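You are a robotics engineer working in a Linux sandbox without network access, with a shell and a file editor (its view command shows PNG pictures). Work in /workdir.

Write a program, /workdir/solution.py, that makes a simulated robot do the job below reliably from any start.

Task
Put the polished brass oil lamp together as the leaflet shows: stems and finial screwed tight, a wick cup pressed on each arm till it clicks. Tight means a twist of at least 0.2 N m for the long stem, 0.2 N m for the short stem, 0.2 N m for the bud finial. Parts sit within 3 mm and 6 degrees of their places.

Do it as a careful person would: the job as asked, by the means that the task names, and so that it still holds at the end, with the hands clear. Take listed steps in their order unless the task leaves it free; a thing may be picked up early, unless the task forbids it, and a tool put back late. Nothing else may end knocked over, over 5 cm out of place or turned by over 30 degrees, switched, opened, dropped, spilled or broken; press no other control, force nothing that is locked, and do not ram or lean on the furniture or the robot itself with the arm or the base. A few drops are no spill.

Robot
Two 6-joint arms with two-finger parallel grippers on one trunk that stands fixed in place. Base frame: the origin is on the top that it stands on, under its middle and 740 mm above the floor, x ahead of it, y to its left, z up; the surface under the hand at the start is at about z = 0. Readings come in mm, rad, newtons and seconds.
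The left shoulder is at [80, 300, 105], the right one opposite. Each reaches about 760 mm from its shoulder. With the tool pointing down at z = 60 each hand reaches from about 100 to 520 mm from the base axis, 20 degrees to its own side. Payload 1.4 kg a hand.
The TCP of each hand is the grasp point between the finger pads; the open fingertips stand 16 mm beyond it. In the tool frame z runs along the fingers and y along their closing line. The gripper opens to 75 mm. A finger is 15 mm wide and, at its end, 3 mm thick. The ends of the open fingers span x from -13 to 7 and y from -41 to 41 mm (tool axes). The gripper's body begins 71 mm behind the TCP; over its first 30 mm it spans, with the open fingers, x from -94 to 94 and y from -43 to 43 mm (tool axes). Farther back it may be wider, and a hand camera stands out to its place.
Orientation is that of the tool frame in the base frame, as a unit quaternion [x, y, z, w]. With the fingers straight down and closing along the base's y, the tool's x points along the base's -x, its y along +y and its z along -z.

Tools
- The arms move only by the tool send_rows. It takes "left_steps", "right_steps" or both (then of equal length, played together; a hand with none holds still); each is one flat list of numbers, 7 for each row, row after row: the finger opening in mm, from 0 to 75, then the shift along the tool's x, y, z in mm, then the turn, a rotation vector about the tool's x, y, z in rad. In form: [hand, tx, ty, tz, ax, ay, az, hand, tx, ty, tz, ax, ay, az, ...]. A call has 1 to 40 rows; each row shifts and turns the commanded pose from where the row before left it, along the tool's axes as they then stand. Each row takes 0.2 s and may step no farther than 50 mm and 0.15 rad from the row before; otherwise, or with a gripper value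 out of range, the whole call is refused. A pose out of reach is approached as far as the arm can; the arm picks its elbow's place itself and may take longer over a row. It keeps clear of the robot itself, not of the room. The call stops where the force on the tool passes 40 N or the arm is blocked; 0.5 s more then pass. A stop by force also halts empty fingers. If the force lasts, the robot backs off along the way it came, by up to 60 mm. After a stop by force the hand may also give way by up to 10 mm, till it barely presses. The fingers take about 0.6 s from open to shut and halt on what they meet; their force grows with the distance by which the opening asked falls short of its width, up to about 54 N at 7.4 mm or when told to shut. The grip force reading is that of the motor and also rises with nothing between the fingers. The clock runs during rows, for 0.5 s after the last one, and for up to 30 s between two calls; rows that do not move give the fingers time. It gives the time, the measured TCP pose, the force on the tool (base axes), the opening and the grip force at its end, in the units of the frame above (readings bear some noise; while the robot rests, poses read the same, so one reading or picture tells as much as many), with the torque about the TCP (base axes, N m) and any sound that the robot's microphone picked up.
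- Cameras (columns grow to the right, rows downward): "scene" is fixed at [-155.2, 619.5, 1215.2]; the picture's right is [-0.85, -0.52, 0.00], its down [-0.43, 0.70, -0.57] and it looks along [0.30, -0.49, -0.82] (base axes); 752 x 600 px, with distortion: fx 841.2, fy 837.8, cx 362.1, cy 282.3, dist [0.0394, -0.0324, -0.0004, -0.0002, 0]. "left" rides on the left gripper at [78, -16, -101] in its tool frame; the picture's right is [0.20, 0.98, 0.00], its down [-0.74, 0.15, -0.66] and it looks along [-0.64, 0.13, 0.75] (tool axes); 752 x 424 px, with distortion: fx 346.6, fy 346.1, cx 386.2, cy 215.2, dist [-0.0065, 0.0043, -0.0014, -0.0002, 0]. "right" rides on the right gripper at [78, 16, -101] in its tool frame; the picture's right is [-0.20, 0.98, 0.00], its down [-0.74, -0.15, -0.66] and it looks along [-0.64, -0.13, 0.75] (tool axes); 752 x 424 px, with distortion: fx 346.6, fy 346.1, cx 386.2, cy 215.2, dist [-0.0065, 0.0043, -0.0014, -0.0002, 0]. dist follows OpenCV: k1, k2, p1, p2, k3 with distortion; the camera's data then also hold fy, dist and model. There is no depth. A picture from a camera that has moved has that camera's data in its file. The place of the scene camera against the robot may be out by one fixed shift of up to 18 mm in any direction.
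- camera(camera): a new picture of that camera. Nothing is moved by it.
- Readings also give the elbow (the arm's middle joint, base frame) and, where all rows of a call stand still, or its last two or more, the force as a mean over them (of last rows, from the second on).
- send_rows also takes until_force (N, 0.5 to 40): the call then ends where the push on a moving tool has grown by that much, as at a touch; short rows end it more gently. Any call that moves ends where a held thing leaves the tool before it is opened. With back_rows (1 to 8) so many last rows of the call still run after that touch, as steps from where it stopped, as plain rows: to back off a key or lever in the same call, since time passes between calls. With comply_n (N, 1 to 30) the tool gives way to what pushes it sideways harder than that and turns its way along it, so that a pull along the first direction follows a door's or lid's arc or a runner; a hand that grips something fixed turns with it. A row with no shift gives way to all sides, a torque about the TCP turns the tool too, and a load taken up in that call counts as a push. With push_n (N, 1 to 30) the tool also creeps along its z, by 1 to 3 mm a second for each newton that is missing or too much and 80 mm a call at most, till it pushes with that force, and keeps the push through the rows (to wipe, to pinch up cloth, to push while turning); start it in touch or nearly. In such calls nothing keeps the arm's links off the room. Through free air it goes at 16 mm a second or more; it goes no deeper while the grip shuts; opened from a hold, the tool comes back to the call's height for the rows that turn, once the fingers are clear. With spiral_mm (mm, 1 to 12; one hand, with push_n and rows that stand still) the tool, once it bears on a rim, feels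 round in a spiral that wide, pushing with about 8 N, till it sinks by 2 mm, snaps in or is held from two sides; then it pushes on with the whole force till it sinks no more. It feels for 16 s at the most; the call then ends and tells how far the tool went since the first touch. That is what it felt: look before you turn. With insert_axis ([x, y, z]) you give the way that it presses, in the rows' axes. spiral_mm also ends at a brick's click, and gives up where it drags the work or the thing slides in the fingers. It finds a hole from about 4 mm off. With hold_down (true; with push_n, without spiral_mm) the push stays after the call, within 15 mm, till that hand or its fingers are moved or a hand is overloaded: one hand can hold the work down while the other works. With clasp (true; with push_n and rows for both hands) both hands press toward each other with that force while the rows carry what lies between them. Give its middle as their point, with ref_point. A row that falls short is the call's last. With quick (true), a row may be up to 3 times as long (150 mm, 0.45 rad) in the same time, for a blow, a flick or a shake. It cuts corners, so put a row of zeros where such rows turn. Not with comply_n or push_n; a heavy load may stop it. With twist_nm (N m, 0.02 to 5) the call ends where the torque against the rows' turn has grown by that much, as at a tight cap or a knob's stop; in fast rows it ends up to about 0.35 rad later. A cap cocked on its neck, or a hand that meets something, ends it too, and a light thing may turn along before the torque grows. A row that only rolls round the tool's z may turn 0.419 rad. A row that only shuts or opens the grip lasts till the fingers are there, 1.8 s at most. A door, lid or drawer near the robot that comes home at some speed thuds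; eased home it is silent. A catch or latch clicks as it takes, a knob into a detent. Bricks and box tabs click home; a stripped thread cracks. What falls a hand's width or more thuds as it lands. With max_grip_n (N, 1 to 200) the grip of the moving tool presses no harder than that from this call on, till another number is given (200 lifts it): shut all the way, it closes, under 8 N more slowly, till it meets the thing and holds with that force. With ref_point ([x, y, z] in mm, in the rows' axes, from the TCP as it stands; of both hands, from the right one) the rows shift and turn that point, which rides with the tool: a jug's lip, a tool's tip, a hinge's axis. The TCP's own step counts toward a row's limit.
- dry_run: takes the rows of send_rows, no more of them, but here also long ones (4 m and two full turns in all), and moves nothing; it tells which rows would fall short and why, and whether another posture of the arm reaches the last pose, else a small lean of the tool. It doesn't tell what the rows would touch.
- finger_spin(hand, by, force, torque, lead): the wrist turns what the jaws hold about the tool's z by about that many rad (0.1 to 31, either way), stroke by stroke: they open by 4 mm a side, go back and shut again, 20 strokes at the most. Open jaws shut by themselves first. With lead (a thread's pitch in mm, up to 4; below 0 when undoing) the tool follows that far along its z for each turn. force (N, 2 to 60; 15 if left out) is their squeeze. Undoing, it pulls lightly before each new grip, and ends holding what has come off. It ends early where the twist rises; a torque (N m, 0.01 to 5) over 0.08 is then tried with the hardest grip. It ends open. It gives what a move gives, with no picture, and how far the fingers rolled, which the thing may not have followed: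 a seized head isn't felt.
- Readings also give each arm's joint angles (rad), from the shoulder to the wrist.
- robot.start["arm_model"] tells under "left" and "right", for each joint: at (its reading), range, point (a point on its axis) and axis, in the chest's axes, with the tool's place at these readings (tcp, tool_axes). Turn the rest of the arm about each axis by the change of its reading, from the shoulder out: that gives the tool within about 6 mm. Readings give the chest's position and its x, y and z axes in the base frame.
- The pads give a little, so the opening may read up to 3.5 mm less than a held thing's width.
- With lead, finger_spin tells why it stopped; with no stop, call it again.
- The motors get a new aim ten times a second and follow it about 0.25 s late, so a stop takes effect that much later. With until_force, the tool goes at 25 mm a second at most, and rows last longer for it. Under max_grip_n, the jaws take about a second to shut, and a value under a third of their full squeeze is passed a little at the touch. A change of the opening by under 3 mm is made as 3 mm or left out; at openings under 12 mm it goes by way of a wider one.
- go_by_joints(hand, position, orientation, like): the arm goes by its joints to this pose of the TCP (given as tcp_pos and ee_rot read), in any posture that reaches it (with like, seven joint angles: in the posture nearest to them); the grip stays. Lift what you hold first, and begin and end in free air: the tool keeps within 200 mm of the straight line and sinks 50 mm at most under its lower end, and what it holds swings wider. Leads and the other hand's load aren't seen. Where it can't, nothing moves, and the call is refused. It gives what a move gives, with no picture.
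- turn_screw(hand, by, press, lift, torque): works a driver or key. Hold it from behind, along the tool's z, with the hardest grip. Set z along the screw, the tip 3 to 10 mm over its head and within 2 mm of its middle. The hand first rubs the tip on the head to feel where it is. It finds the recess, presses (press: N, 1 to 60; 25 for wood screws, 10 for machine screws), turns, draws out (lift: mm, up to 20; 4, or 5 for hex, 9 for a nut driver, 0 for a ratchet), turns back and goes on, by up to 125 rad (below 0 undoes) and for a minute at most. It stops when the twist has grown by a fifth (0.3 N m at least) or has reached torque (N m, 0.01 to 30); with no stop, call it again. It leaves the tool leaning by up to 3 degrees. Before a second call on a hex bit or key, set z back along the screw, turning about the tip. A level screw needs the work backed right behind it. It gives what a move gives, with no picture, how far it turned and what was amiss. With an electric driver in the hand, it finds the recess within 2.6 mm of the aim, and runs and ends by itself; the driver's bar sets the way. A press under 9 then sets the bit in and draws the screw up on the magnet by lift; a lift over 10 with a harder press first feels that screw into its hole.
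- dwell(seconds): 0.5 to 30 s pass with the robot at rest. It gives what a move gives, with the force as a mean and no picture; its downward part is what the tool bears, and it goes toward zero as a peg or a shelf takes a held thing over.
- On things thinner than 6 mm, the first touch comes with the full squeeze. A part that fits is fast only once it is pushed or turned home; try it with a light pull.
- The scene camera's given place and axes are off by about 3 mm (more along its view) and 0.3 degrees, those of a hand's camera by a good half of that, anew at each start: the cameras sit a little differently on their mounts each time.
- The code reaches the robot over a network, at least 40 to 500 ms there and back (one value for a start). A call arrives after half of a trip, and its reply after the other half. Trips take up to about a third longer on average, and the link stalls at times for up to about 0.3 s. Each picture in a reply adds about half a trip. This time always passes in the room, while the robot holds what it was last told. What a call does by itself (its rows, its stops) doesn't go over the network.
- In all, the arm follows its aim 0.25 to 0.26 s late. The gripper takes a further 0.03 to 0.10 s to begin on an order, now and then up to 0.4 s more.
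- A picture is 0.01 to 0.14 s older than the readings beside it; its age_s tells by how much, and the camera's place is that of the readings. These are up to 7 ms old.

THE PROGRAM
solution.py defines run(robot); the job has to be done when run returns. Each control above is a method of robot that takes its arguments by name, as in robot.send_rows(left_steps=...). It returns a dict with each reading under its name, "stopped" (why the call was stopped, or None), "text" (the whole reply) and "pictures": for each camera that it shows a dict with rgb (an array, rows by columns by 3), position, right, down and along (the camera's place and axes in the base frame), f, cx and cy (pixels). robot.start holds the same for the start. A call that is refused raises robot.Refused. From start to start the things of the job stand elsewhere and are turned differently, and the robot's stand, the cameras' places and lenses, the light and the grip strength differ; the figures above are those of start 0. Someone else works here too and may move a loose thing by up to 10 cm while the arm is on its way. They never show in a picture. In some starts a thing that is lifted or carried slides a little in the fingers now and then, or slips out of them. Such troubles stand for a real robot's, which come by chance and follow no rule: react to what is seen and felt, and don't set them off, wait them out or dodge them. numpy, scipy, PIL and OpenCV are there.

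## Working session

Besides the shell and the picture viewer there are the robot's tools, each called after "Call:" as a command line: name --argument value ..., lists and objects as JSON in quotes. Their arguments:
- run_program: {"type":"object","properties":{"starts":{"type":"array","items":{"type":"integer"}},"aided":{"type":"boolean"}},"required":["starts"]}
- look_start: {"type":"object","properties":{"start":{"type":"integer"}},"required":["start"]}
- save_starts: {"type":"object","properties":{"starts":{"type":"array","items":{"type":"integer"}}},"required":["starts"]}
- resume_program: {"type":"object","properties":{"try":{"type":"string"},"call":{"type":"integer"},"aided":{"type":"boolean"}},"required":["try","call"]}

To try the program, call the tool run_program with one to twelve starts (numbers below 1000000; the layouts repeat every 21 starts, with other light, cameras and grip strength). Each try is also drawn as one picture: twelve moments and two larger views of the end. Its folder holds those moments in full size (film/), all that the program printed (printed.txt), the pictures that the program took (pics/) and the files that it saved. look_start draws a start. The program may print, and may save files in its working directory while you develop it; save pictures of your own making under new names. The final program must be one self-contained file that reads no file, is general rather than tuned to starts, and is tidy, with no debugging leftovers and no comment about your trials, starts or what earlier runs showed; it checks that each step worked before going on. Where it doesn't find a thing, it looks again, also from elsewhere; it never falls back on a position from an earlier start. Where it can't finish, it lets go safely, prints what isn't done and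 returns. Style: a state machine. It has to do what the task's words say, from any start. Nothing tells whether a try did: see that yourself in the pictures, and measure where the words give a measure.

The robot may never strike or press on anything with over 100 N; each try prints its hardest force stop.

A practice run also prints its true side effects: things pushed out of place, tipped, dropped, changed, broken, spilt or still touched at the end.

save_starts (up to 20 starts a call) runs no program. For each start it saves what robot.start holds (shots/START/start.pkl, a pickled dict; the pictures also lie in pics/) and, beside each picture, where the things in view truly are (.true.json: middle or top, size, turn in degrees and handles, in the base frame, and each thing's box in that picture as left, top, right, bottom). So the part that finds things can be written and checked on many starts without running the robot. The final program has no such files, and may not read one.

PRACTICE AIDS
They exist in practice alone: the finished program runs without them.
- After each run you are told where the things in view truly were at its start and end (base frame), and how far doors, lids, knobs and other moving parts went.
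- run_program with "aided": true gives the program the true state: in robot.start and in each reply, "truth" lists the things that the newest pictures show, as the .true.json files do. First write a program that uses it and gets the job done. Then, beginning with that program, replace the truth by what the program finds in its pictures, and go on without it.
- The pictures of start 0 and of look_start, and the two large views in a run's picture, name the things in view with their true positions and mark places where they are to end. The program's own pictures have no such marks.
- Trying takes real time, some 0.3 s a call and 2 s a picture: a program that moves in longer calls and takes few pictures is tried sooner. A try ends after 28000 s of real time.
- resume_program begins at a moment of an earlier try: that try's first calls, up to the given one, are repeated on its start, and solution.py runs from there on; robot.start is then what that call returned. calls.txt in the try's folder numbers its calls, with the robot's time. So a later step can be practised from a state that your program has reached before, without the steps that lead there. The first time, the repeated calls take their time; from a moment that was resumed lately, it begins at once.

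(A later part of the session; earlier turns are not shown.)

```bash
cd /workdir && cat solution.py vis.py && cat runs/008*/printed.txt | head -150
```

```text
import sys,os
sys.path.insert(0,'/workdir')
from exp import *
def run(robot):
    r=Rec(robot)
    try:
        A={s:Arm2(r,s,CAL0[s]) for s in CAL0}; a,o=A['left'],A['right']
        F=np.array([322.,39,0])
        o.goj(*look(o,F+95*Z,50,260,pitch=45,below=20))
        for name,h,z in [('drip',19,36),('large',18,56)]:
            pick(r,a,name,h)
            a.goj(F+(h+125)*Z,tool(rad(-45),rad(35))); a.go(F+(h+96)*Z); a.settle(1); centre(r,a,name,np.array(now(r,'foot')['centre'][:2]))
            r.camera(camera='left'); r.camera(camera='right')
            for i in range(4): a.go(a.cmd()[0]-4*Z,mm=2); say(r,name)
            a.go(np.r_[a.cmd()[0][:2],h+z-4],mm=4); say(r,name,'foot'); r.camera(camera='right')
            a.bias*=0; a.go(np.r_[a.cmd()[0][:2],h+z]); a.grip(55); say(r,name); a.go(a.cmd()[0]+70*Z)
        pick(r,a,'long',2,pitch=-5,zl=18)
        a.goj(F+(150)*Z,tool(rad(-45),rad(85))); a.go(F+100*Z); a.settle(2); say(r,'long')
        r.camera(camera='left'); r.camera(camera='right')
    finally:
        r.save()
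import numpy as np, cv2
from kin import *
def circle(r,h,n=40,centre=(0,0)):
    a=np.arange(n)*2*np.pi/n
    return np.c_[centre[0]+r*np.cos(a),centre[1]+r*np.sin(a),np.full(n,h)]
def lathe(profile,n=40,centre=(0,0)):
    """convex pieces of a turned shape"""
    P=np.array(profile,float); pieces=[]; run=[P[0]]
    for i in range(1,len(P)):
        run.append(P[i])
        if i==len(P)-1 or (P[i]-P[i-1])[0]*(P[i+1]-P[i])[1]-(P[i]-P[i-1])[1]*(P[i+1]-P[i])[0]<-1e-9:
            pieces.append(np.vstack([circle(r,h,n,centre) for r,h in run])); run=[P[i]]
    return pieces
def rod(h0,h1): return [(4,h0),(4,h1-1.2),(2.8,h1)]
def spin(pts,a): return pts@rot([0,0,a]).T
def tube(path,r):
    a=np.arange(10)*np.pi/5; out=[]
    for (x0,z0),(x1,z1) in zip(path,path[1:]):
        n=unit([z0-z1,0,x1-x0]); ringp=r*(np.cos(a)[:,None]*n+np.sin(a)[:,None]*[0,1,0])
        out.append(np.vstack([ringp+[x0,0,z0],ringp+[x1,0,z1]]))
    return out
def star_bowl():
    out=[]
    a=np.linspace(-np.pi/5,np.pi/5,11); r=36+5.5*np.cos(2.5*a)**4
    for sl in (slice(0,3),slice(2,9),slice(8,11)):
        sec=np.vstack([np.c_[r*np.cos(a),r*np.sin(a),np.full(11,12)][sl],np.c_[32*np.cos(a),32*np.sin(a),np.full(11,5)][sl],np.c_[22*np.cos(a),22*np.sin(a),np.zeros(11)][sl],[[0,0,0],[0,0,12]]])
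        out+=[spin(sec,k*2*np.pi/5) for k in range(5)]
    return out
ARM=68
PROFILE={
 'foot':[(75,0),(75,3),(72,6),(68,8),(66,10),(58,15),(44,20),(43,21.5),(30,27),(20,32),(20.5,33),(20.5,35.5)]+rod(35.5,91),
 'dish':[(40,0),(50,2),(58,8),(58,9),(11,9),(11,20)],
 'large':[(13,0),(13,1),(11.5,3),(16,6),(19.6,11),(20.2,14),(19.6,17),(16,22),(11.5,25),(13,27),(13,28)],
 'small':[(11,0),(14.5,5),(14.7,10),(14.5,15),(11,20)],
 'cup':[(11,0),(11,1.5),(7,4.5),(9,7),(16,12),(17.5,18),(18.5,21)],
 'long':[(15,0),(15,12),(10,14),(12,18),(8,22),(8,27),(13,38),(12,43),(13,45),(13,48)]+rod(48,103),
 'short':[(14,0),(14,12),(8,23),(9,28),(13,31),(13,39)]+rod(39,69),
 'finial':[(14,0),(14,12),(7,14),(6,18),(11,23),(13,29),(11,37),(5,47),(0.5,54)],
 'star':[(11,0),(11,22)],
 'ring':[(11,0),(13,8),(11,12),(11,15),(12.5,15.5),(12.5,24)],
}
SEAT=[(8,0),(8,2),(6,5),(9.5,8),(9.5,10),(2.5,10),(2.5,16),(1.8,17)]
def build():
    S={k:lathe(v,64 if k in('foot','dish') else 32) for k,v in PROFILE.items()}
    S['star']+=star_bowl()
    arm=lathe(SEAT,20,(ARM,0))+tube([(10,8),(25,10),(46,3),(62,4)],2.7)
    S['ring']+=[spin(p,k*2*np.pi/5) for k in range(5) for p in arm]
    return S
SHAPE=build()
def sample(img,u):
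    return cv2.remap(img,u[...,0].astype(np.float32),u[...,1].astype(np.float32),cv2.INTER_LINEAR,borderMode=cv2.BORDER_REPLICATE)
class Pic:
    def __init__(s,p):
        s.f=np.array([p['f'],p['fy']]); s.c=np.array([p['cx'],p['cy']])
        K=np.array([[p['f'],0,p['cx']],[0,p['fy'],p['cy']],[0,0,1]]); h,w=p['rgb'].shape[:2]; s.size=np.array([w,h])
        mx,my=cv2.initUndistortRectifyMap(K,np.array(p['dist'],float),None,K,(w,h),cv2.CV_32FC1)
        s.rgb=cv2.remap(p['rgb'].astype(np.float32),mx,my,cv2.INTER_CUBIC,borderMode=cv2.BORDER_REPLICATE).clip(0,255)
        b=cv2.GaussianBlur(s.rgb,(0,0),0.7)
        s.gold=(b[...,1]-b[...,2])/(b[...,1]+b[...,2]+6)
        s.o=np.array(p['position']); s.R=Rot.from_matrix(np.c_[p['right'],p['down'],p['along']]).as_matrix()
    def pix(s,X): return X[...,:2]/X[...,2:]*s.f+s.c
    def outline(s,pieces,R,t,step=3):
        """R,t: body in camera frame. returns body points and outward normals"""
        hulls=[];pts=[];nrm=[]
        for P in pieces:
            X=P@R.T+t
            if X[:,2].min()<15: continue
            u=s.pix(X); i=cv2.convexHull(u.astype(np.float32),returnPoints=False)[:,0]; i=np.r_[i,i[0]]
            hulls.append(u[i]); d=np.diff(u[i],axis=0); l=np.hypot(*d.T)+1e-9; c=np.r_[0,np.cumsum(l)]
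            at=np.arange(step/2,c[-1],max(step,c[-1]/400)); k=np.searchsorted(c,at)-1; w=((at-c[k])/l[k])[:,None]
            pts.append(P[i[k]]*(1-w)+P[i[k+1]]*w); nrm.append(np.c_[d[k,1],-d[k,0]]/l[k,None])
        if not pts: return np.zeros((0,3)),np.zeros((0,2))
        pts=np.vstack(pts); nrm=np.vstack(nrm); u=s.pix(pts@R.T+t)
        m=np.zeros(s.size[::-1],np.uint8)
        for h in hulls: cv2.fillConvexPoly(m,np.round(h*16).astype(np.int32),255,8,4)
        ok=(u>3).all(1)&(u<s.size-4).all(1)
        if len(u): ok&=sample(m,(u+2.2*nrm)[None])[0]<100
        return pts[ok],nrm[ok]
    def edges(s,u,n,reach):
        """offset along n to the nearest brass->not brass edge; nan if none"""
        k=np.arange(-reach-2,reach+2.01,0.5); g=sample(s.gold,u[:,None]+k[:,None]*n[:,None])>0.3
        cross=g[:,:-8]&g[:,3:-5]&~g[:,4:-4]&~g[:,8:]
        kk=k[4:-4]-0.25; cost=np.where(cross,np.abs(kk),1e3); j=cost.argmin(1); ok=cost.min(1)<1e3; d=kk[j]
        w=np.linspace(-2,2,9)
        for it in range(2):
            c=sample(s.rgb,u[:,None]+(d[:,None]+w)[...,None]*n[:,None])
            a=c[:,0]-c[:,-1]; f=np.einsum('nkc,nc->nk',c-c[:,-1:],a)/((a*a).sum(1)[:,None]+1e-3)
            d=d+np.clip((f.clip(0,1).sum(1)-4.5)*0.5*1.3,-1,1)
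        out=sample(s.rgb,(u+(d+3)[:,None]*n)[None])[0]
        return np.where(ok,d,np.nan),out
1 r 3.0 at [226.1 -50.6 130.7] err [-0.3 -1.1 -1. ] [-0.3  0.1 -0.2] F [1.8, 1.8, 0.9] [-0.03, 0.0, 0.06] w 75.0 0.0
==== pick drip
2 l 5.0 at [281.  281.1 201.8] err [ 1.  -0.9  1.9] [-0.3 -0.1  0.1] F [-0.4, 0.6, 1.2] [0.0, 0.02, -0.03] w 54.9 0.1
3 l 6.8 at [280.4 281.   69.9] err [ 0.4 -1.   0.9] [-0.1 -0.1  0.2] F [1.9, -0.7, 1.2] [0.02, 0.06, -0.01] w 54.9 0.0
4 l 8.4 at [279.4 281.1  20.2] err [-0.6 -0.9  1.2] [-0.1 -0.1  0.2] F [-0.1, 0.3, 0.2] [0.01, 0.02, 0.0] w 54.9 0.0
5 l 9.7 at [280.1 281.5  20.6] err [ 0.1 -0.5  1.6] [-0.1 -0.2  0.3] F [-1.1, 0.0, -0.3] [0.08, -0.1, 0.0] w 23.4 54.1
    TRUE wide drip dish [280.0, 280.0, 10.0] yaw -4.0 tilt 0 {'foot_top_z': [0.0, 20.0]}
6 l 11.4 at [273.3 282.1  60.8] err [-6.7  0.1 -8.2] [0.1 2.2 0.3] F [0.6, 0.8, -2.4] [-0.02, -0.03, 0.02] w 23.4 54.0
7 l 12.5 at [277.1 281.   67.2] err [-2.9 -1.  -1.8] [ 0.1  0.7 -0.2] F [1.5, 0.2, -2.5] [0.01, 0.04, -0.01] w 23.4 54.3
8 l 13.6 at [278.7 282.   69.1] err [-1.3  0.   0.1] [ 0.1  0.  -0.1] F [0.6, -0.3, -2.2] [0.03, 0.01, 0.06] w 23.4 54.1
    TRUE wide drip dish [279.0, 281.0, 59.0] yaw -4.0 tilt 0 {'foot_top_z': [49.0, 69.0]}
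bias [ -8.19 -10.34 -11.55 -18.63  -5.01  -8.33]
10 l 15.9 at [279.8 283.  200.4] err [-0.2  1.   0.4] [ 0.1 -0.1  0.1] F [0.1, 0.4, -3.5] [0.03, -0.02, -0.02] w 23.4 53.9
11 l 18.4 at [319.   42.  140.7] err [-3.   3.  -3.3] [ 0.2  0.4 -0.2] F [-1.7, 1.8, -3.4] [0.01, 0.03, 0.0] w 23.4 53.8
12 l 19.6 at [322.6  40.3 116.5] err [0.6 1.3 1.6] [-0.1 -0.  -0.1] F [-0.9, 0.0, -0.8] [0.05, 0.04, 0.01] w 23.4 53.7
13 l 20.7 at [323.4  39.6 115.6] err [1.4 0.6 0.6] [-0.1 -0.1 -0.1] F [-0.9, -0.4, -1.9] [0.02, 0.04, 0.02] w 23.4 54.1
    TRUE wide drip dish [322.0, 39.0, 104.0] yaw -44.0 tilt 1 {'foot_top_z': [93.0, 115.0]}
16 l 23.1 at [323.7  39.4 112.1] err [1.7 0.4 1.1] [-0.1 -0.1 -0.1] F [-0.5, 0.2, -1.5] [0.05, 0.02, 0.01] w 23.4 53.8
    TRUE wide drip dish [323.0, 38.0, 101.0] yaw -44.0 tilt 1 {'foot_top_z': [90.0, 112.0]}
17 l 24.4 at [323.5  39.6 108.4] err [1.5 0.6 1.4] [-0.2 -0.1 -0.1] F [-1.1, 0.9, -0.8] [0.04, -0.02, 0.0] w 23.4 54.1
    TRUE wide drip dish [322.0, 39.0, 97.0] yaw -44.0 tilt 1 {'foot_top_z': [86.0, 108.0]}
18 l 25.7 at [323.3  39.9 104.3] err [1.3 0.9 1.3] [-0.1 -0.1 -0.1] F [-0.6, 0.2, -1.2] [0.01, 0.0, 0.02] w 23.4 54.4
    TRUE wide drip dish [322.0, 39.0, 93.0] yaw -44.0 tilt 1 {'foot_top_z': [83.0, 104.0]}
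19 l 27.0 at [323.9  40.3 100.1] err [1.9 1.3 1.1] [-0.1  0.1  0.2] F [1.3, -1.8, -0.1] [0.03, 0.07, 0.01] w 23.4 54.0
    TRUE wide drip dish [322.0, 39.0, 89.0] yaw -44.0 tilt 1 {'foot_top_z': [78.0, 100.0]}
20 l 30.6 at [323.4  39.6  54.9] err [1.5 0.5 3.9] [-0.3  0.   0.1] F [0.3, -0.6, 0.8] [0.05, -0.01, 0.0] w 23.4 54.2
    TRUE lamp foot [322.0, 39.0, 46.0] yaw -5.0 tilt 0 {'foot_top_z': [0.0, 91.0]}
    TRUE wide drip dish [322.0, 39.0, 44.0] yaw -44.0 tilt 1 {'foot_top_z': [33.0, 55.0]}
22 l 32.3 at [322.9  38.9  55.6] err [ 1.  -0.1  0.6] [-0.3 -0.1 -0. ] F [1.9, -0.9, -2.8] [-0.02, -0.04, -0.06] w 23.4 54.3
23 l 33.6 at [322.7  39.2  54.6] err [ 0.7  0.2 -0.4] [-0.2  0.  -0. ] F [1.5, -0.7, -0.2] [0.0, -0.01, -0.01] w 55.3 0.0
    TRUE wide drip dish [322.0, 39.0, 44.0] yaw -44.0 tilt 0 {'foot_top_z': [34.0, 54.0]}
24 l 35.4 at [322.1  39.6 121.6] err [ 0.2  0.5 -3.4] [ 0.   0.2 -0. ] F [-1.6, -0.3, -2.6] [-0.05, -0.02, -0.03] w 55.3 0.0
==== pick large
25 l 37.9 at [390.  245.2 198.5] err [-1.  -0.8 -1.5] [0.  0.2 0.2] F [-2.2, -0.4, -2.4] [-0.01, -0.02, 0.03] w 55.3 0.2
26 l 39.5 at [390.6 245.7  71.6] err [-0.4 -0.3  3.6] [-0.2 -0.3  0.2] F [1.5, -0.9, 1.3] [-0.01, 0.04, -0.04] w 55.3 0.0
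27 l 41.2 at [389.9 246.8  19.9] err [-1.1  0.8  1.9] [-0.1 -0.2  0.3] F [0.4, -1.0, 0.6] [0.01, 0.04, -0.03] w 55.3 0.1
28 l 43.0 at [389.9 247.2  20. ] err [-1.1  1.2  2. ] [-0.1 -0.2  0. ] F [-2.0, -0.4, 0.0] [0.04, -0.1, 0.03] w 39.7 53.7
    TRUE large bead [391.0, 245.0, 14.0] yaw 72.0 tilt 0 {'foot_top_z': [0.0, 28.0]}
29 l 44.7 at [382.9 247.5  59.3] err [-8.1  1.5 -8.7] [ 0.3  2.1 -0.1] F [0.1, -0.1, -3.0] [0.04, -0.04, -0.02] w 39.7 54.3
30 l 45.8 at [387.8 247.5  65.6] err [-3.2  1.5 -2.4] [0.1 0.7 0.1] F [-3.7, 0.8, -3.9] [0.03, -0.04, -0.01] w 39.7 53.9
31 l 46.9 at [392.4 246.7  70.4] err [1.4 0.7 2.4] [0.1 0.  0.2] F [-3.3, 0.8, -2.5] [-0.02, 0.02, 0.05] w 39.7 53.8
    TRUE large bead [393.0, 244.0, 64.0] yaw 72.0 tilt 0 {'foot_top_z': [50.0, 78.0]}
bias [  4.02  -4.85 -16.02 -18.97   3.     1.81]
33 l 49.1 at [390.9 245.3 199.3] err [-0.1 -0.7 -0.7] [ 0.3  0.1 -0.1] F [-2.1, 0.3, -4.4] [0.01, -0.03, -0.01] w 39.7 53.9
34 l 51.1 at [322.5  36.  144.7] err [ 0.5 -3.   1.7] [-0.1 -0.2 -0.1] F [-1.8, 2.7, -3.7] [-0.03, -0.03, -0.07] w 39.7 54.2
35 l 52.4 at [323.1  36.5 117.4] err [ 1.1 -2.5  3.4] [-0.2 -0.3 -0.1] F [1.4, -0.5, 0.3] [0.08, 0.07, -0.01] w 39.7 53.4
36 l 53.5 at [321.4  39.1 111.8] err [-0.6  0.1 -2.2] [0.2 0.2 0. ] F [-2.8, 1.5, -2.7] [0.04, -0.05, 0.03] w 39.7 53.5
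    TRUE large bead [321.0, 36.0, 106.0] yaw 36.0 tilt 1 {'foot_top_z': [91.0, 120.0]}
37 l 54.6 at [322.5  41.5 112.6] err [-0.3  0.1 -1.4] [0.2 0.  0.1] F [-0.2, 1.3, -1.5] [0.01, 0.01, 0.02] w 39.7 54.8
    TRUE large bead [322.0, 39.0, 106.0] yaw 36.0 tilt 1 {'foot_top_z': [92.0, 121.0]}
40 l 57.2 at [321.7  40.6 108.6] err [-1.1 -0.8 -1.4] [0.2 0.1 0. ] F [-0.5, 1.5, -3.0] [0.06, 0.06, -0.05] w 39.7 53.7
    TRUE large bead [322.0, 39.0, 103.0] yaw 36.0 tilt 1 {'foot_top_z': [88.0, 117.0]}
41 l 58.5 at [322.3  40.8 106.6] err [-0.5 -0.6  0.6] [ 0.1 -0.1 -0. ] F [-0.1, -0.5, -1.5] [0.04, 0.02, 0.02] w 39.7 53.9
    TRUE large bead [323.0, 39.0, 101.0] yaw 36.0 tilt 0 {'foot_top_z': [87.0, 115.0]}
42 l 59.8 at [322.1  42.1 101.8] err [-0.7  0.7 -0.2] [ 0.1 -0.   0.1] F [0.2, -0.7, -2.0] [0.0, -0.01, 0.01] w 39.7 53.9
    TRUE large bead [322.0, 39.0, 96.0] yaw 36.0 tilt 0 {'foot_top_z': [82.0, 110.0]}
43 l 61.1 at [322.1  41.2 100.8] err [-0.7 -0.2  2.8] [-0.2 -0.1 -0. ] F [0.3, -0.5, -0.9] [-0.01, -0.04, 0.0] w 39.7 53.9
    TRUE large bead [323.0, 39.0, 95.0] yaw 36.0 tilt 0 {'foot_top_z': [81.0, 109.0]}
44 l 63.6 at [321.9  40.9  74.2] err [-0.8 -0.6  4.2] [-0.2 -0.2 -0.1] F [-0.1, -0.1, 1.8] [0.1, -0.02, 0.02] w 39.7 53.9
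    TRUE lamp foot [322.0, 39.0, 46.0] yaw -5.0 tilt 0 {'foot_top_z': [0.0, 91.0]}
    TRUE large bead [322.0, 39.0, 68.0] yaw 36.0 tilt 1 {'foot_top_z': [54.0, 82.0]}
46 l 65.3 at [322.4  41.5  74.2] err [-0.3  0.   0.2] [-0.2 -0.1 -0. ] F [-1.0, 1.0, -1.1] [-0.01, -0.05, -0.01] w 39.7 53.5
47 l 66.7 at [321.4  41.3  73.5] err [-1.3 -0.1 -0.5] [-0.1 -0.  -0.1] F [0.6, 0.3, 0.1] [-0.03, -0.04, 0.03] w 54.7 0.0
    TRUE large bead [322.0, 39.0, 68.0] yaw 36.0 tilt 0 {'foot_top_z': [54.0, 82.0]}
48 l 68.5 at [322.   43.1 142.2] err [-0.7  1.6 -1.8] [0.1 0.1 0. ] F [1.2, -2.5, -0.4] [-0.02, -0.06, 0.05] w 54.7 0.1
==== pick long
49 l 71.4 at [ 50.  138.9 200.6] err [-1.7 -2.7  0.6] [-0.2  0.5 -0.6] F [2.4, -1.1, 0.5] [-0.03, 0.05, -0.05] w 54.7 0.1
50 l 74.2 at [ 52.  142.1  68.7] err [0.4 0.5 0.7] [ 0.2 -0.6 -0.3] F [-0.5, -1.2, 0.5] [0.01, -0.04, 0.04] w 54.7 0.0
51 l 75.9 at [ 50.8 141.3  17.9] err [-0.8 -0.3 -0.1] [-0.1 -0.3  0. ] F [0.9, -0.2, 0.8] [0.0, -0.01, -0.01] w 54.7 0.0
52 l 77.8 at [ 50.7 141.9  17. ] err [-0.9  0.3 -1. ] [ 0.3 -0.2  0. ] F [-0.8, -0.1, -0.3] [0.05, -0.01, -0.03] w 28.7 54.1
    TRUE long stem [86.0, 106.0, 14.0] yaw -70.0 tilt 92 {'foot_top_z': [-3.0, 31.0]}
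53 l 79.4 at [ 51.9 144.   63.7] err [ 0.3  2.4 -4.3] [ 0.6 -0.2  0.1] F [-1.2, 1.7, -3.6] [0.04, 0.05, 0.02] w 28.7 53.8
54 l 80.6 at [ 51.2 141.4  67.4] err [-0.4 -0.2 -0.6] [-0.1 -0.  -0.1] F [0.7, 0.7, -3.9] [0.02, 0.08, -0.06] w 28.7 54.2
55 l 81.8 at [ 51.4 141.9  67.5] err [-0.2  0.3 -0.5] [0.1 0.1 0.1] F [0.9, 0.1, -2.1] [0.04, -0.01, 0.05] w 28.7 53.8
    TRUE long stem [87.0, 106.0, 65.0] yaw -54.0 tilt 92 {'foot_top_z': [48.0, 81.0]}
bias [ -2.83  -2.99 -14.69  11.75  -4.99  -2.81]
57 l 85.0 at [ 47.7 148.4 196. ] err [-3.9  6.8 -4. ] [ 1.7  0.8 -0.9] F [1.6, 0.5, -3.3] [0.02, 0.04, -0.05] w 28.7 53.4
58 l 88.0 at [317.3  39.3 136.8] err [ -4.7   0.3 -13.2] [ 2.4  2.8 -0.5] F [-1.0, -1.3, -1.7] [0.05, 0.05, 0.02] w 28.7 53.9
59 l 89.7 at [322.   37.3 100.7] err [ 0.  -1.7  0.7] [ 0.4  0.6 -0.2] F [-0.6, 1.4, 2.3] [0.05, 0.07, -0.01] w 28.7 53.4
60 l 90.9 at [322.2  37.6 101.4] err [ 0.2 -1.4  1.4] [-0.4 -0.2 -0.1] F [0.0, -0.7, 1.1] [0.03, 0.07, 0.03] w 28.7 53.6
61 l 92.0 at [322.4  38.6 101. ] err [ 0.4 -0.4  1. ] [-0.2 -0.3 -0. ] F [2.1, -2.8, -2.6] [-0.05, -0.07, 0.02] w 28.7 54.1
    TRUE long stem [311.0, 47.0, 143.0] yaw 134.0 tilt 29 {'foot_top_z': [91.0, 196.0]}
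```

View /workdir/start0/pics/000_scene.png

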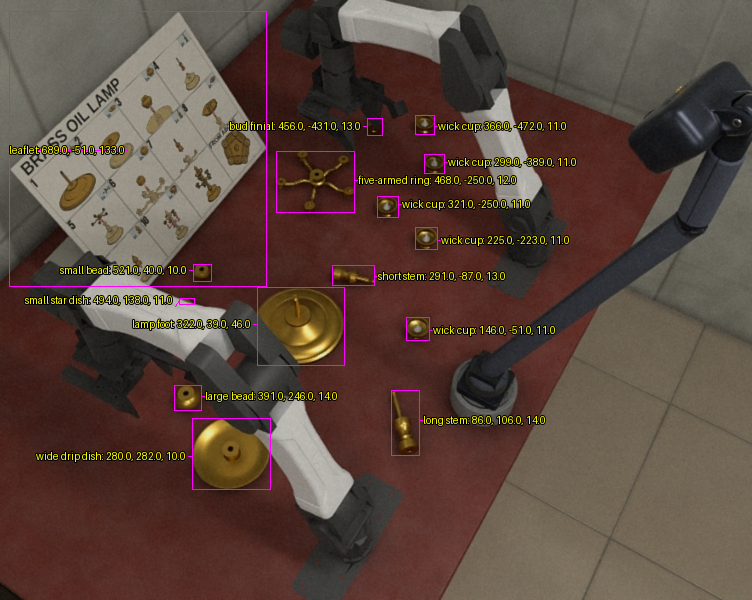

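```bash
cd /workdir && ls runs/008_start0 runs/008_start0/pics runs/007_start0/pics my | head -220 | column -c 200; cat tools/mont.py tools/ld.py tools/crops.py tools/cal1.py tools/cal2.py tools/cal3.py
```

```text
import sys, cv2, numpy as np
def mont(files, out, cols=2, scale=1.0, label=True):
    ims=[cv2.imread(f) if isinstance(f,str) else f for f in files]
    ims=[cv2.resize(i,None,fx=scale,fy=scale,interpolation=cv2.INTER_AREA if scale<1 else cv2.INTER_CUBIC) for i in ims]
    h=max(i.shape[0] for i in ims); w=max(i.shape[1] for i in ims)
    rows=(len(ims)+cols-1)//cols
    M=np.zeros((rows*h,cols*w,3),np.uint8)
    for k,i in enumerate(ims):
        r,c=divmod(k,cols)
        M[r*h:r*h+i.shape[0],c*w:c*w+i.shape[1]]=i
        if label and isinstance(files[k],str): cv2.putText(M,files[k][-28:],(c*w+4,r*h+14),0,0.45,(0,255,0),1)
    cv2.imwrite(out,M)
if __name__=='__main__':
    mont(sys.argv[4:],sys.argv[1],int(sys.argv[2]),float(sys.argv[3]))
import pickle,glob,cv2,json,numpy as np,sys
sys.path.insert(0,'/workdir')
from kin import *
np.set_printoptions(precision=2,suppress=True,linewidth=170)
def load(run):
    run=glob.glob(f'/workdir/runs/{run:03d}_*')[0] if isinstance(run,int) else run
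    L=pickle.load(open(run+'/log.pkl','rb'))
    fs=sorted((f for f in glob.glob(run+'/pics/*.png') if '/000_' not in f),key=lambda f:int(f.split('/')[-1].split('_')[0]))
    n0=sum(n=='camera' for n,_,_ in L); fs=fs[len(fs)-n0:]
    out=[]; last=L[0][2]; k=0
    for i,(n,kw,d) in enumerate(L):
        if 'left_tcp_pos' in d: last=d
        if n=='camera':
            c=kw['camera']; p=dict(d['pictures'][c]); p['file']=fs[k]; k+=1; p['cam']=c; p['read']=last; p['truth']=d.get('truth'); p['call']=i
            p['rgb']=cv2.imread(p['file'])[:,:,::-1].copy(); out.append(p)
    return L,out
def proj(p,X):
    X=np.atleast_2d(X)-p['position']; z=X@p['along']
    return np.c_[X@p['right']/z*p['f']+p['cx'],X@p['down']/z*p['fy']+p['cy']],z
import sys; sys.path.insert(0,'tools')
from ld import *; from mont import mont
L,P=load(6); PO=pickle.load(open('my/poses6.pkl','rb'))
T=[t for t in L[0][2]['truth'] if t['name']!='leaflet']
ims=[]
for name in sys.argv[1:]:
    c=[]
    for t in T:
        if name not in t['name']: continue
        for p in P:
            if p['file'] not in PO: continue
            o,R=PO[p['file']]; X=(np.array(t['centre'])-o)@R
            if X[2]<30: continue
            u=X[:2]/X[2]*346+[386,215]
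            if 40<u[0]<710 and 30<u[1] and (u[1]<140 or (300<u[0]<450 and u[1]<300) or (u[0]<180 or u[0]>570) and u[1]<200): c.append((np.linalg.norm(X),p,t,o,R))
    c.sort(key=lambda a:a[0])
    for d,p,t,o,R in c[:6]:
        z=unit(np.array(t['centre'])-o); x=unit(np.cross(z,[0,0,1])); V=np.c_[x,np.cross(z,x),z]
        f=300*d/(max(t['size'])*1.3)
        H=np.array([[346.6,0,386.2],[0,346.1,215.2],[0,0,1]])@R.T@V@np.linalg.inv([[f,0,150],[0,f,150],[0,0,1]])
        im=cv2.warpPerspective(p['rgb'][:,:,::-1],H,(300,300),flags=cv2.WARP_INVERSE_MAP|cv2.INTER_CUBIC)
        im=np.clip(im*1.4,0,255).astype(np.uint8)
        cv2.putText(im,f"{d:.0f} el{np.degrees(-np.arcsin(z[2])):.0f}",(2,12),0,.45,(0,255,0)); ims.append(im)
    ims+=[ims[0]*0]*(-len(ims)%6)
mont(ims,'my/m1.jpg',6,1)
import sys; sys.path.insert(0,'tools')
from ld import *; from mont import mont
from vis import *
NAME={'lamp foot':'foot','wide drip dish':'dish','large bead':'large','small bead':'small','five-armed ring':'ring','small star dish':'star','long stem':'long','short stem':'short','bud finial':'finial','wick cup':'cup'}
def truthpose(t):
    k=NAME[t['name']]; R=rot([0,0,np.radians(t['yaw'])])
    if t['tilt']>45: R=rot([0,0,np.radians(t['dir'])])@rot([0,np.radians(t['tilt']),0])
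    return k,R,np.array(t['centre'])-R[:,2]*t['size'][2]/2
if __name__=='__main__':
    L,P=load(6); PO=pickle.load(open('my/poses6.pkl','rb'))
    T=[t for t in L[0][2]['truth'] if t['name']!='leaflet']
    for t in T: t['dir']=t['yaw']
    B=[truthpose(t) for t in T]
    ims=[]
    for p in [P[i] for i in (0,16,20,40,48,68)]:
        q=Pic(p)
        if p['file'] in PO: q.o,q.R=PO[p['file']]
        im=q.rgb[:,:,::-1].astype(np.uint8).copy()
        for k,R,t in B:
            Rc,tc=q.R.T@R,q.R.T@(t-q.o)
            X,n=q.outline(SHAPE[k],Rc,tc,2)
            for u in q.pix(X@Rc.T+tc): im[int(u[1]+.5),int(u[0]+.5)]=(0,255,0)
        ims.append(im[:480])
    mont(ims,'my/m1.png',2,1)
import sys; sys.path.insert(0,'tools')
from cal1 import *
def fingers(P,c):
    S=np.array([p['rgb'] for p in P if p['cam']==c][::2]).astype(np.float32)
    fm=((S[...,0]<1.5*S[...,1]+5)&(S.max(-1)<100)).mean(0)>0.85
    return cv2.dilate(cv2.morphologyEx(fm.astype(np.uint8),cv2.MORPH_CLOSE,np.ones((9,9))),np.ones((9,9)))
def skew(X):
    Z=np.zeros(len(X)); return np.stack([np.c_[Z,-X[:,2],X[:,1]],np.c_[X[:,2],Z,-X[:,0]],np.c_[-X[:,1],X[:,0],Z]],1)
def meas(q,B,reach):
    out=[]
    for j,(k,R,t) in enumerate(B):
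        Rc,tc=q.R.T@R,q.R.T@(t-q.o)
        if tc[2]<20 or np.linalg.norm(tc)>520: continue
        X,n=q.outline(SHAPE[k],Rc,tc,3)
        if len(X)<5: continue
        Xc=X@Rc.T+tc; u=q.pix(Xc); d,_=q.edges(u,n,reach)
        vis=sample(q.fm,u[None])[0]==0
        ok=np.isfinite(d)&vis; ok&=sample(q.fm,(u+np.nan_to_num(d)[:,None]*n)[None])[0]==0
        g=np.c_[n*q.f/Xc[:,2:],-(n*q.f*Xc[:,:2]).sum(1)/Xc[:,2]**2]@q.R.T   # d(px along n)/d(world point)
        out.append((j,(X@R.T+t)[ok],g[ok],d[ok],vis.sum(),X[ok]))
    return out
def fitcam(q,B,reaches,prior=(10,0.05)):
    for reach in reaches:
        M=meas(q,B,reach)
        if not M: return 0,None
        W,g,d=[np.concatenate([m[i] for m in M]) for i in (1,2,3)]
        J=-np.c_[g,np.cross(W-q.o,g)]; x=np.zeros(6)
        for it in range(4):
            w=1/(1+((d-J@x)/max(.5,reach/(3+2*it)))**2)
            H=J.T@(J*w[:,None])+np.diag([1/prior[0]**2]*3+[1/prior[1]**2]*3)*reach**2*(4 if reach>5 else .05)
            x=np.linalg.solve(H,J.T@(w*d))
        q.o=q.o+x[:3]; q.R=rot(x[3:])@q.R
    return (np.abs(d-J@x)<1.2).sum()/max(1,sum(m[4] for m in M)),np.linalg.inv(H)*4
def solve(run,PO={}):
    L,P=load(run)
    T=[t for t in L[0][2]['truth'] if t['name']!='leaflet']
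    for t in T:
        t['dir']=t['yaw']
        if 'ring' in t['name'] or 'star' in t['name']: t['yaw']+=18
    B=[list(truthpose(t)) for t in T]; B0=[b[2].copy() for b in B]
    P=[p for p in P if p['cam']!='scene']; FM={c:fingers(P,c) for c in set(p['cam'] for p in P)}
    Q=[]; rng=np.random.default_rng(0)
    for p in P:
        q=Pic(p); q.fm=FM[p['cam']]; q.p=p; q.o0,q.R0=q.o,q.R; best=(-1,)
        prev=[r for r in Q if r.p['cam']==p['cam'] and r.score>0.6]
        inits=[PO.get(p['file'],(q.o,q.R))]+[(q.o0+q.R0@r.R0.T@(r.o-r.o0),q.R0@r.R0.T@r.R) for r in prev[-2:]]
        for k in range(14):
            q.o,q.R=inits[k] if k<len(inits) else (inits[0][0]+rng.normal(0,4,3),rot(rng.normal(0,.03,3))@inits[0][1])
            sc,C=fitcam(q,B,(25,18,12,8,5,3,3))
            if sc>best[0]: best=(sc,q.o,q.R,C)
            if best[0]>0.65: break
        q.score,q.o,q.R,q.C=best; Q.append(q)
    for it in range(6):
        H=np.zeros((len(B),3,3)); b=np.zeros((len(B),3))
        for q in Q:
            if q.score<0.5: continue
            for j,W,g,d,_,_ in meas(q,B,4):
                J=np.c_[g[:,:2],np.cross(W-B[j][2],g)[:,2]]; w=1/(1+d*d)/10
                H[j]+=J.T@(J*w[:,None]); b[j]+=J.T@(w*d)
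        for j in range(len(B)):
            pw=1 if B[j][0] in('ring','star','long','short','finial') else 10
            x=np.linalg.solve(H[j]+np.diag([pw,pw,100]),b[j]+pw*np.r_[(B0[j]-B[j][2])[:2],0]*(pw>1))
            B[j][2]=B[j][2]+[x[0],x[1],0]; B[j][1]=rot([0,0,x[2]])@B[j][1]
        for q in Q: q.score,q.C=fitcam(q,B,(4,3))
    for b,b0 in zip(B,B0): print(b[0],b[2]-b0,end='; ')
    print()
    pickle.dump((B,[dict(file=q.p['file'],cam=q.p['cam'],read=q.p['read'],call=q.p['call'],o=q.o,R=q.R,o0=q.o0,R0=q.R0,C=q.C,score=q.score) for q in Q]),open(f'my/true{run}.pkl','wb'))
    return Q
def table(run):
    B,Q=pickle.load(open(f'my/true{run}.pkl','rb'))
    for q in Q:
        if q['C'] is None: continue
        s=q['cam']; tp=np.array(q['read'][s+'_tcp_pos']); tR=Rot.from_quat(q['read'][s+'_ee_rot']).as_matrix()
        D=q['R']@q['R0'].T; tt=q['o']+D@(tp-q['o0']); j=np.array(q['read'][s+'_joint angles'])[J6]
        A=rot([0,0,j[0]*(-1 if s=='left' else 1)])
        print(s[0],f"{q['score']:.2f} sd{np.sqrt(np.trace(q['C'][:3,:3])):4.1f}",j,'dp',(A.T@(tt-tp)).round(1),'dr',np.degrees(A.T@rotvec(D)).round(1))
if __name__=='__main__':
    run=int(sys.argv[1]); solve(run,pickle.load(open('my/poses6.pkl','rb'))); table(run)
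import sys; sys.path.insert(0,'tools')
from ld import *
from scipy.optimize import least_squares
S0=pickle.load(open('shots/0/start.pkl','rb')); K={s:Kin(S0,s) for s in ('left','right')}
def grav(k,q):
    p,R,P,A=k.chain(q)
    M=[(1,1.2,(P[1]+P[2])/2),(2,1.0,(P[2]+P[3])/2),(3,0.45,(P[3]+P[4])/2),(4,0.4,P[5]),(5,0.8,p+R@[-35,0,-90])]
    return np.array([sum(np.cross(c-P[i],[0,0,-9.81*m])@A[i] for j,m,c in M if j>=i) for i in range(6)])/1000
def design(k,q,o):
    p,R,P,A=k.chain(q); J=np.r_[np.cross(A,o-P).T,A.T]; I=np.eye(3); Z=0*I
    G={'off':(J,0.05),'base':(np.r_[I,Z],20),'baserot':(np.r_[np.cross(I,o-P[0]).T,I][:,:2],0.02),'mount':(np.r_[R,Z],2),'mountrot':(np.r_[Z,R],0.004),
       'sag':(J*grav(k,q),0.02),'scale':(J*(q-k.at),0.03),'toolrot':(np.r_[np.cross(R.T,o-p).T,R],.05),'tool':(np.r_[R,Z],15)}
    return G
def fit(Q,s,names,verbose=False):
    A=[];b=[];raw=[]
    for q in Q:
        G=design(K[s],np.array(q['read'][s+'_joint angles'])[J6],q['o0'])
        a=np.hstack([G[n][0]*G[n][1] for n in names]); y=np.r_[q['o']-q['o0'],rotvec(q['R']@q['R0'].T)]
        W=np.linalg.inv(np.linalg.cholesky(q['C']+np.diag([.4**2]*3+[.002**2]*3)))
        A.append(W@a); b.append(W@y); raw.append((a,y))
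    A=np.vstack(A); b=np.concatenate(b); w=np.ones(len(b))
    for it in range(8):
        x=np.linalg.solve(A.T@(A*w[:,None])+np.eye(A.shape[1]),A.T@(w*b)); r=(A@x-b).reshape(-1,6); w=np.repeat(1/(1+(r**2).mean(1)/4),6)
    E=np.array([y-a@x for a,y in raw])
    print(s,names,'chi %.2f'%np.median(np.sqrt((r**2).mean(1))),'med',np.median(np.abs(E[:,:3]),0),np.degrees(np.median(np.abs(E[:,3:]),0)))
    i=0;o=''
    for n in names:
        m=G[n][0].shape[1]; v=x[i:i+m]*G[n][1]; i+=m; o+=f" {n}{v if G[n][1]>=1 else np.degrees(v)}"
    if verbose: print('    ',o)
    return E
if __name__=='__main__':
  for run in sys.argv[1:]:
    B,Q=pickle.load(open(f'my/true{run}.pkl','rb'))
    for s in K:
        q=[x for x in Q if x['cam']==s and x['score']>0.33]
        fit(q,s,['off','mount','mountrot'])
        fit(q,s,['off','base','mount','mountrot'],1)
        fit(q,s,['off','base','sag','mount','mountrot'],1)
        fit(q,s,['off','base','scale','mount','mountrot'],1)
        fit(q,s,['off','base','sag','scale','baserot','tool','toolrot'],1)bash: column: command not found
```

```bash
cd /workdir && ls runs/008_start0 runs/008_start0/pics runs/007_start0/pics my | tr '\n' ' '; python tools/crops.py long short finial cup
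```

```text
my: m1.jpg m1.png poses6.pkl true6.pkl  runs/007_start0/pics: 000_left.json 000_left.png 000_right.json 000_right.png 000_scene.json 000_scene.png 003_left.json 003_left.png 006_left.json 006_left.png 008_left.json 008_left.png 010_left.json 010_left.png 017_right.json 017_right.png 022_right.json 022_right.png 023_left.json 023_left.png 037_left.json 037_left.png 040_left.json 040_left.png 042_left.json 042_left.png 045_left.json 045_left.png 051_right.json 051_right.png 056_right.json 056_right.png 057_left.json 057_left.png 071_left.json 071_left.png 074_left.json 074_left.png 076_left.json 076_left.png 079_left.json 079_left.png 085_right.json 085_right.png 090_right.json 090_right.png 091_left.json 091_left.png 105_left.json 105_left.png 107_left.json 107_left.png 110_left.json 110_left.png 112_left.json 112_left.png 118_right.json 118_right.png 123_right.json 123_right.png 124_left.json 124_left.png 137_left.json 137_left.png 139_left.json 139_left.png 141_left.json 141_left.png 143_left.json 143_left.png 149_right.json 149_right.png 154_right.json 154_right.png 155_left.json 155_left.png 168_left.json 168_left.png 170_left.json 170_left.png 172_left.json 172_left.png 175_left.json 175_left.png 180_right.json 180_right.png 185_right.json 185_right.png 186_left.json 186_left.png 199_right.json 199_right.png 201_right.json 201_right.png 203_right.json 203_right.png 205_right.json 205_right.png 211_left.json 211_left.png 215_left.json 215_left.png 216_right.json 216_right.png 228_right.json 228_right.png 230_right.json 230_right.png 232_right.json 232_right.png 235_right.json 235_right.png 240_left.json 240_left.png 244_left.json 244_left.png 245_right.json 245_right.png 257_right.json 257_right.png 260_right.json 260_right.png 262_right.json 262_right.png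 264_right.json 264_right.png 269_left.json 269_left.png 274_left.json 274_left.png 275_right.json 275_right.png  runs/008_start0: calls.txt film film.png log.pkl pics printed.txt solution.py  runs/008_start0/pics: 000_left.json 000_left.png 000_right.json 000_right.png 000_scene.json 000_scene.png 011_left.json 011_left.png 017_left.json 017_left.png 018_right.json 018_right.png 026_right.json 026_right.png 039_left.json 039_left.png 047_left.json 047_left.png 048_right.json 048_right.png 055_right.json 055_right.png 069_left.json 069_left.png 077_left.json 077_left.png 078_right.json 078_right.png 
```

View /workdir/my/m1.jpg

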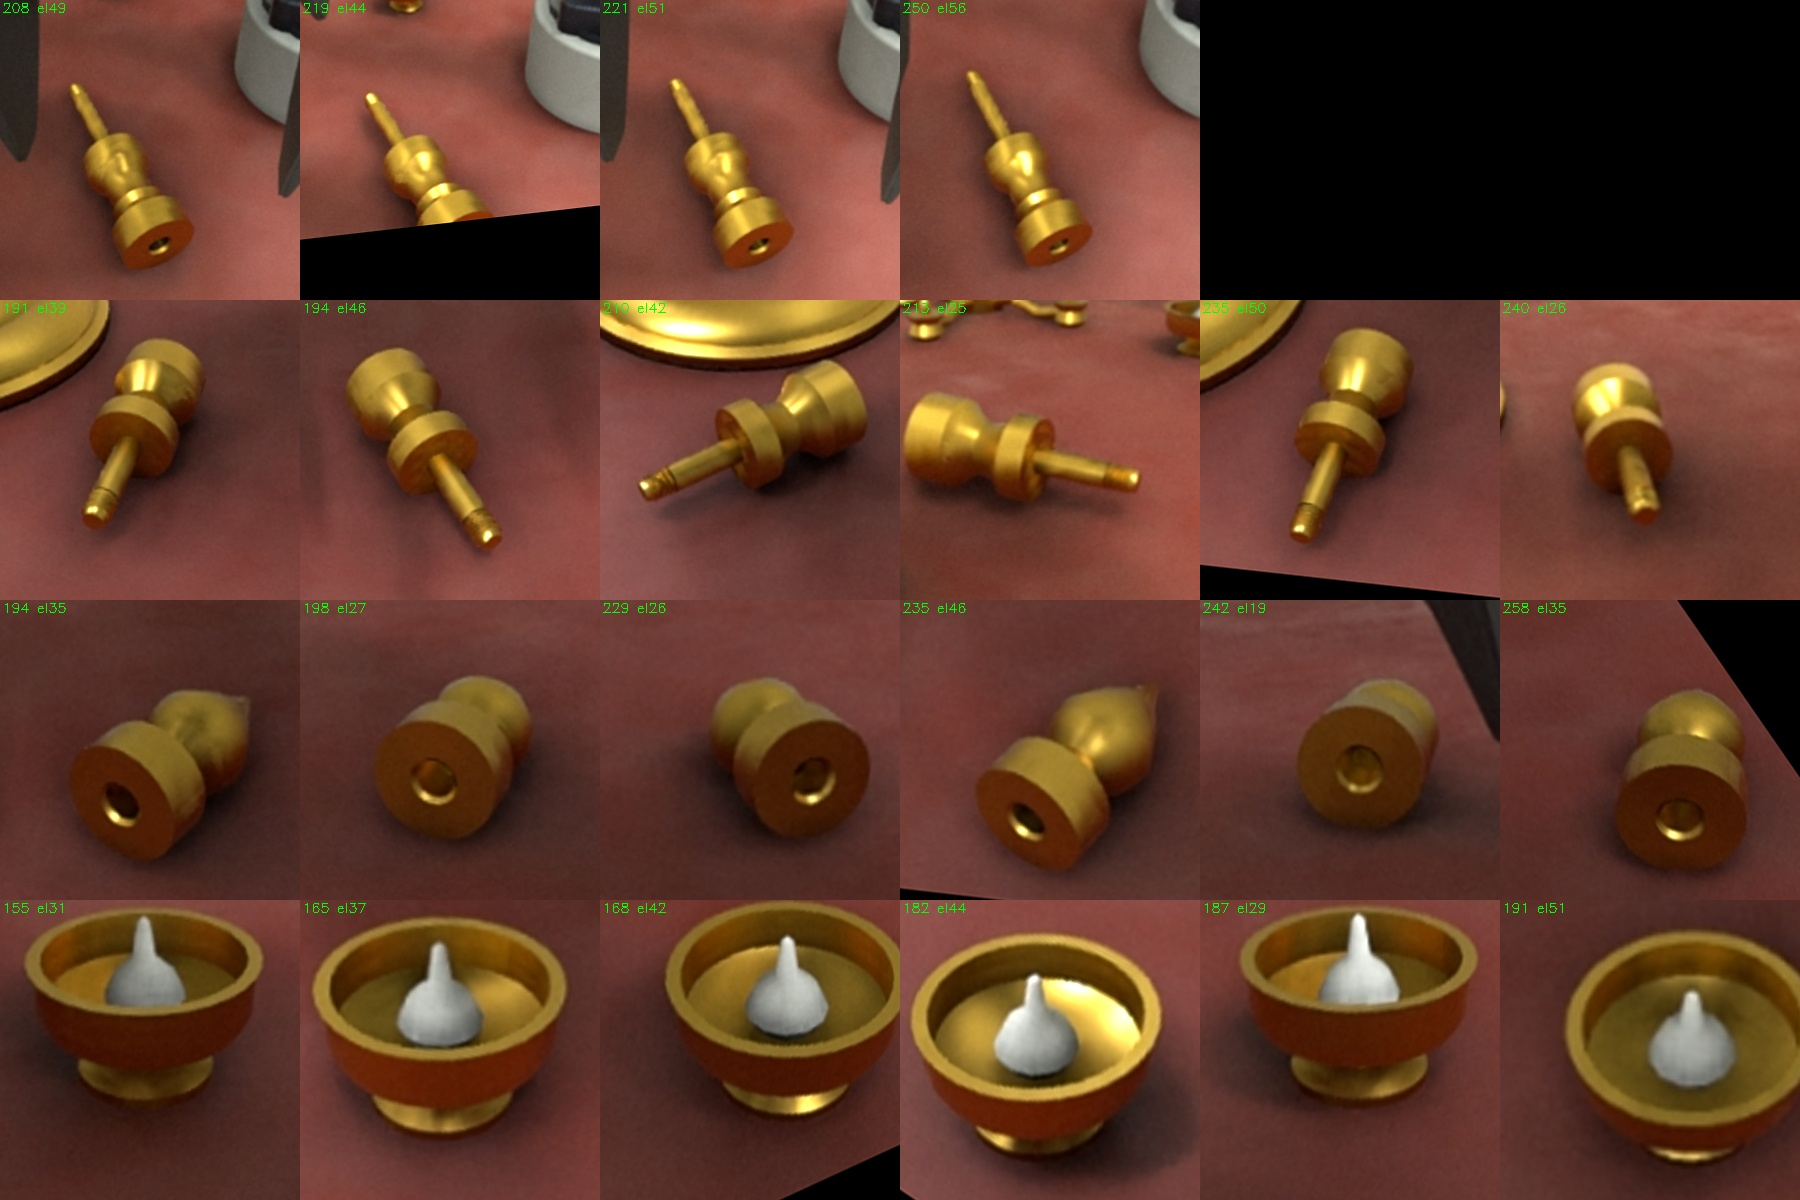

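```bash
cd /workdir && python tools/mont.py my/m1.jpg 2 1 runs/008_start0/pics/{069_left,077_left,078_right,055_right,047_left,048_right}.png; cat runs/008_start0/calls.txt | tail -18 | cut -c1-200
```

```text
46 65.3 s send_rows
47 66.7 s send_rows
48 68.5 s send_rows
49 71.4 s send_rows
50 74.2 s send_rows
51 75.9 s send_rows
52 77.8 s send_rows
53 79.4 s send_rows
54 80.6 s send_rows
55 81.8 s send_rows
56 82.1 s camera
57 85.0 s send_rows
58 88.0 s send_rows
59 89.7 s send_rows
60 90.9 s send_rows
61 92.0 s send_rows
62 92.4 s camera
63 93.0 s camera
```

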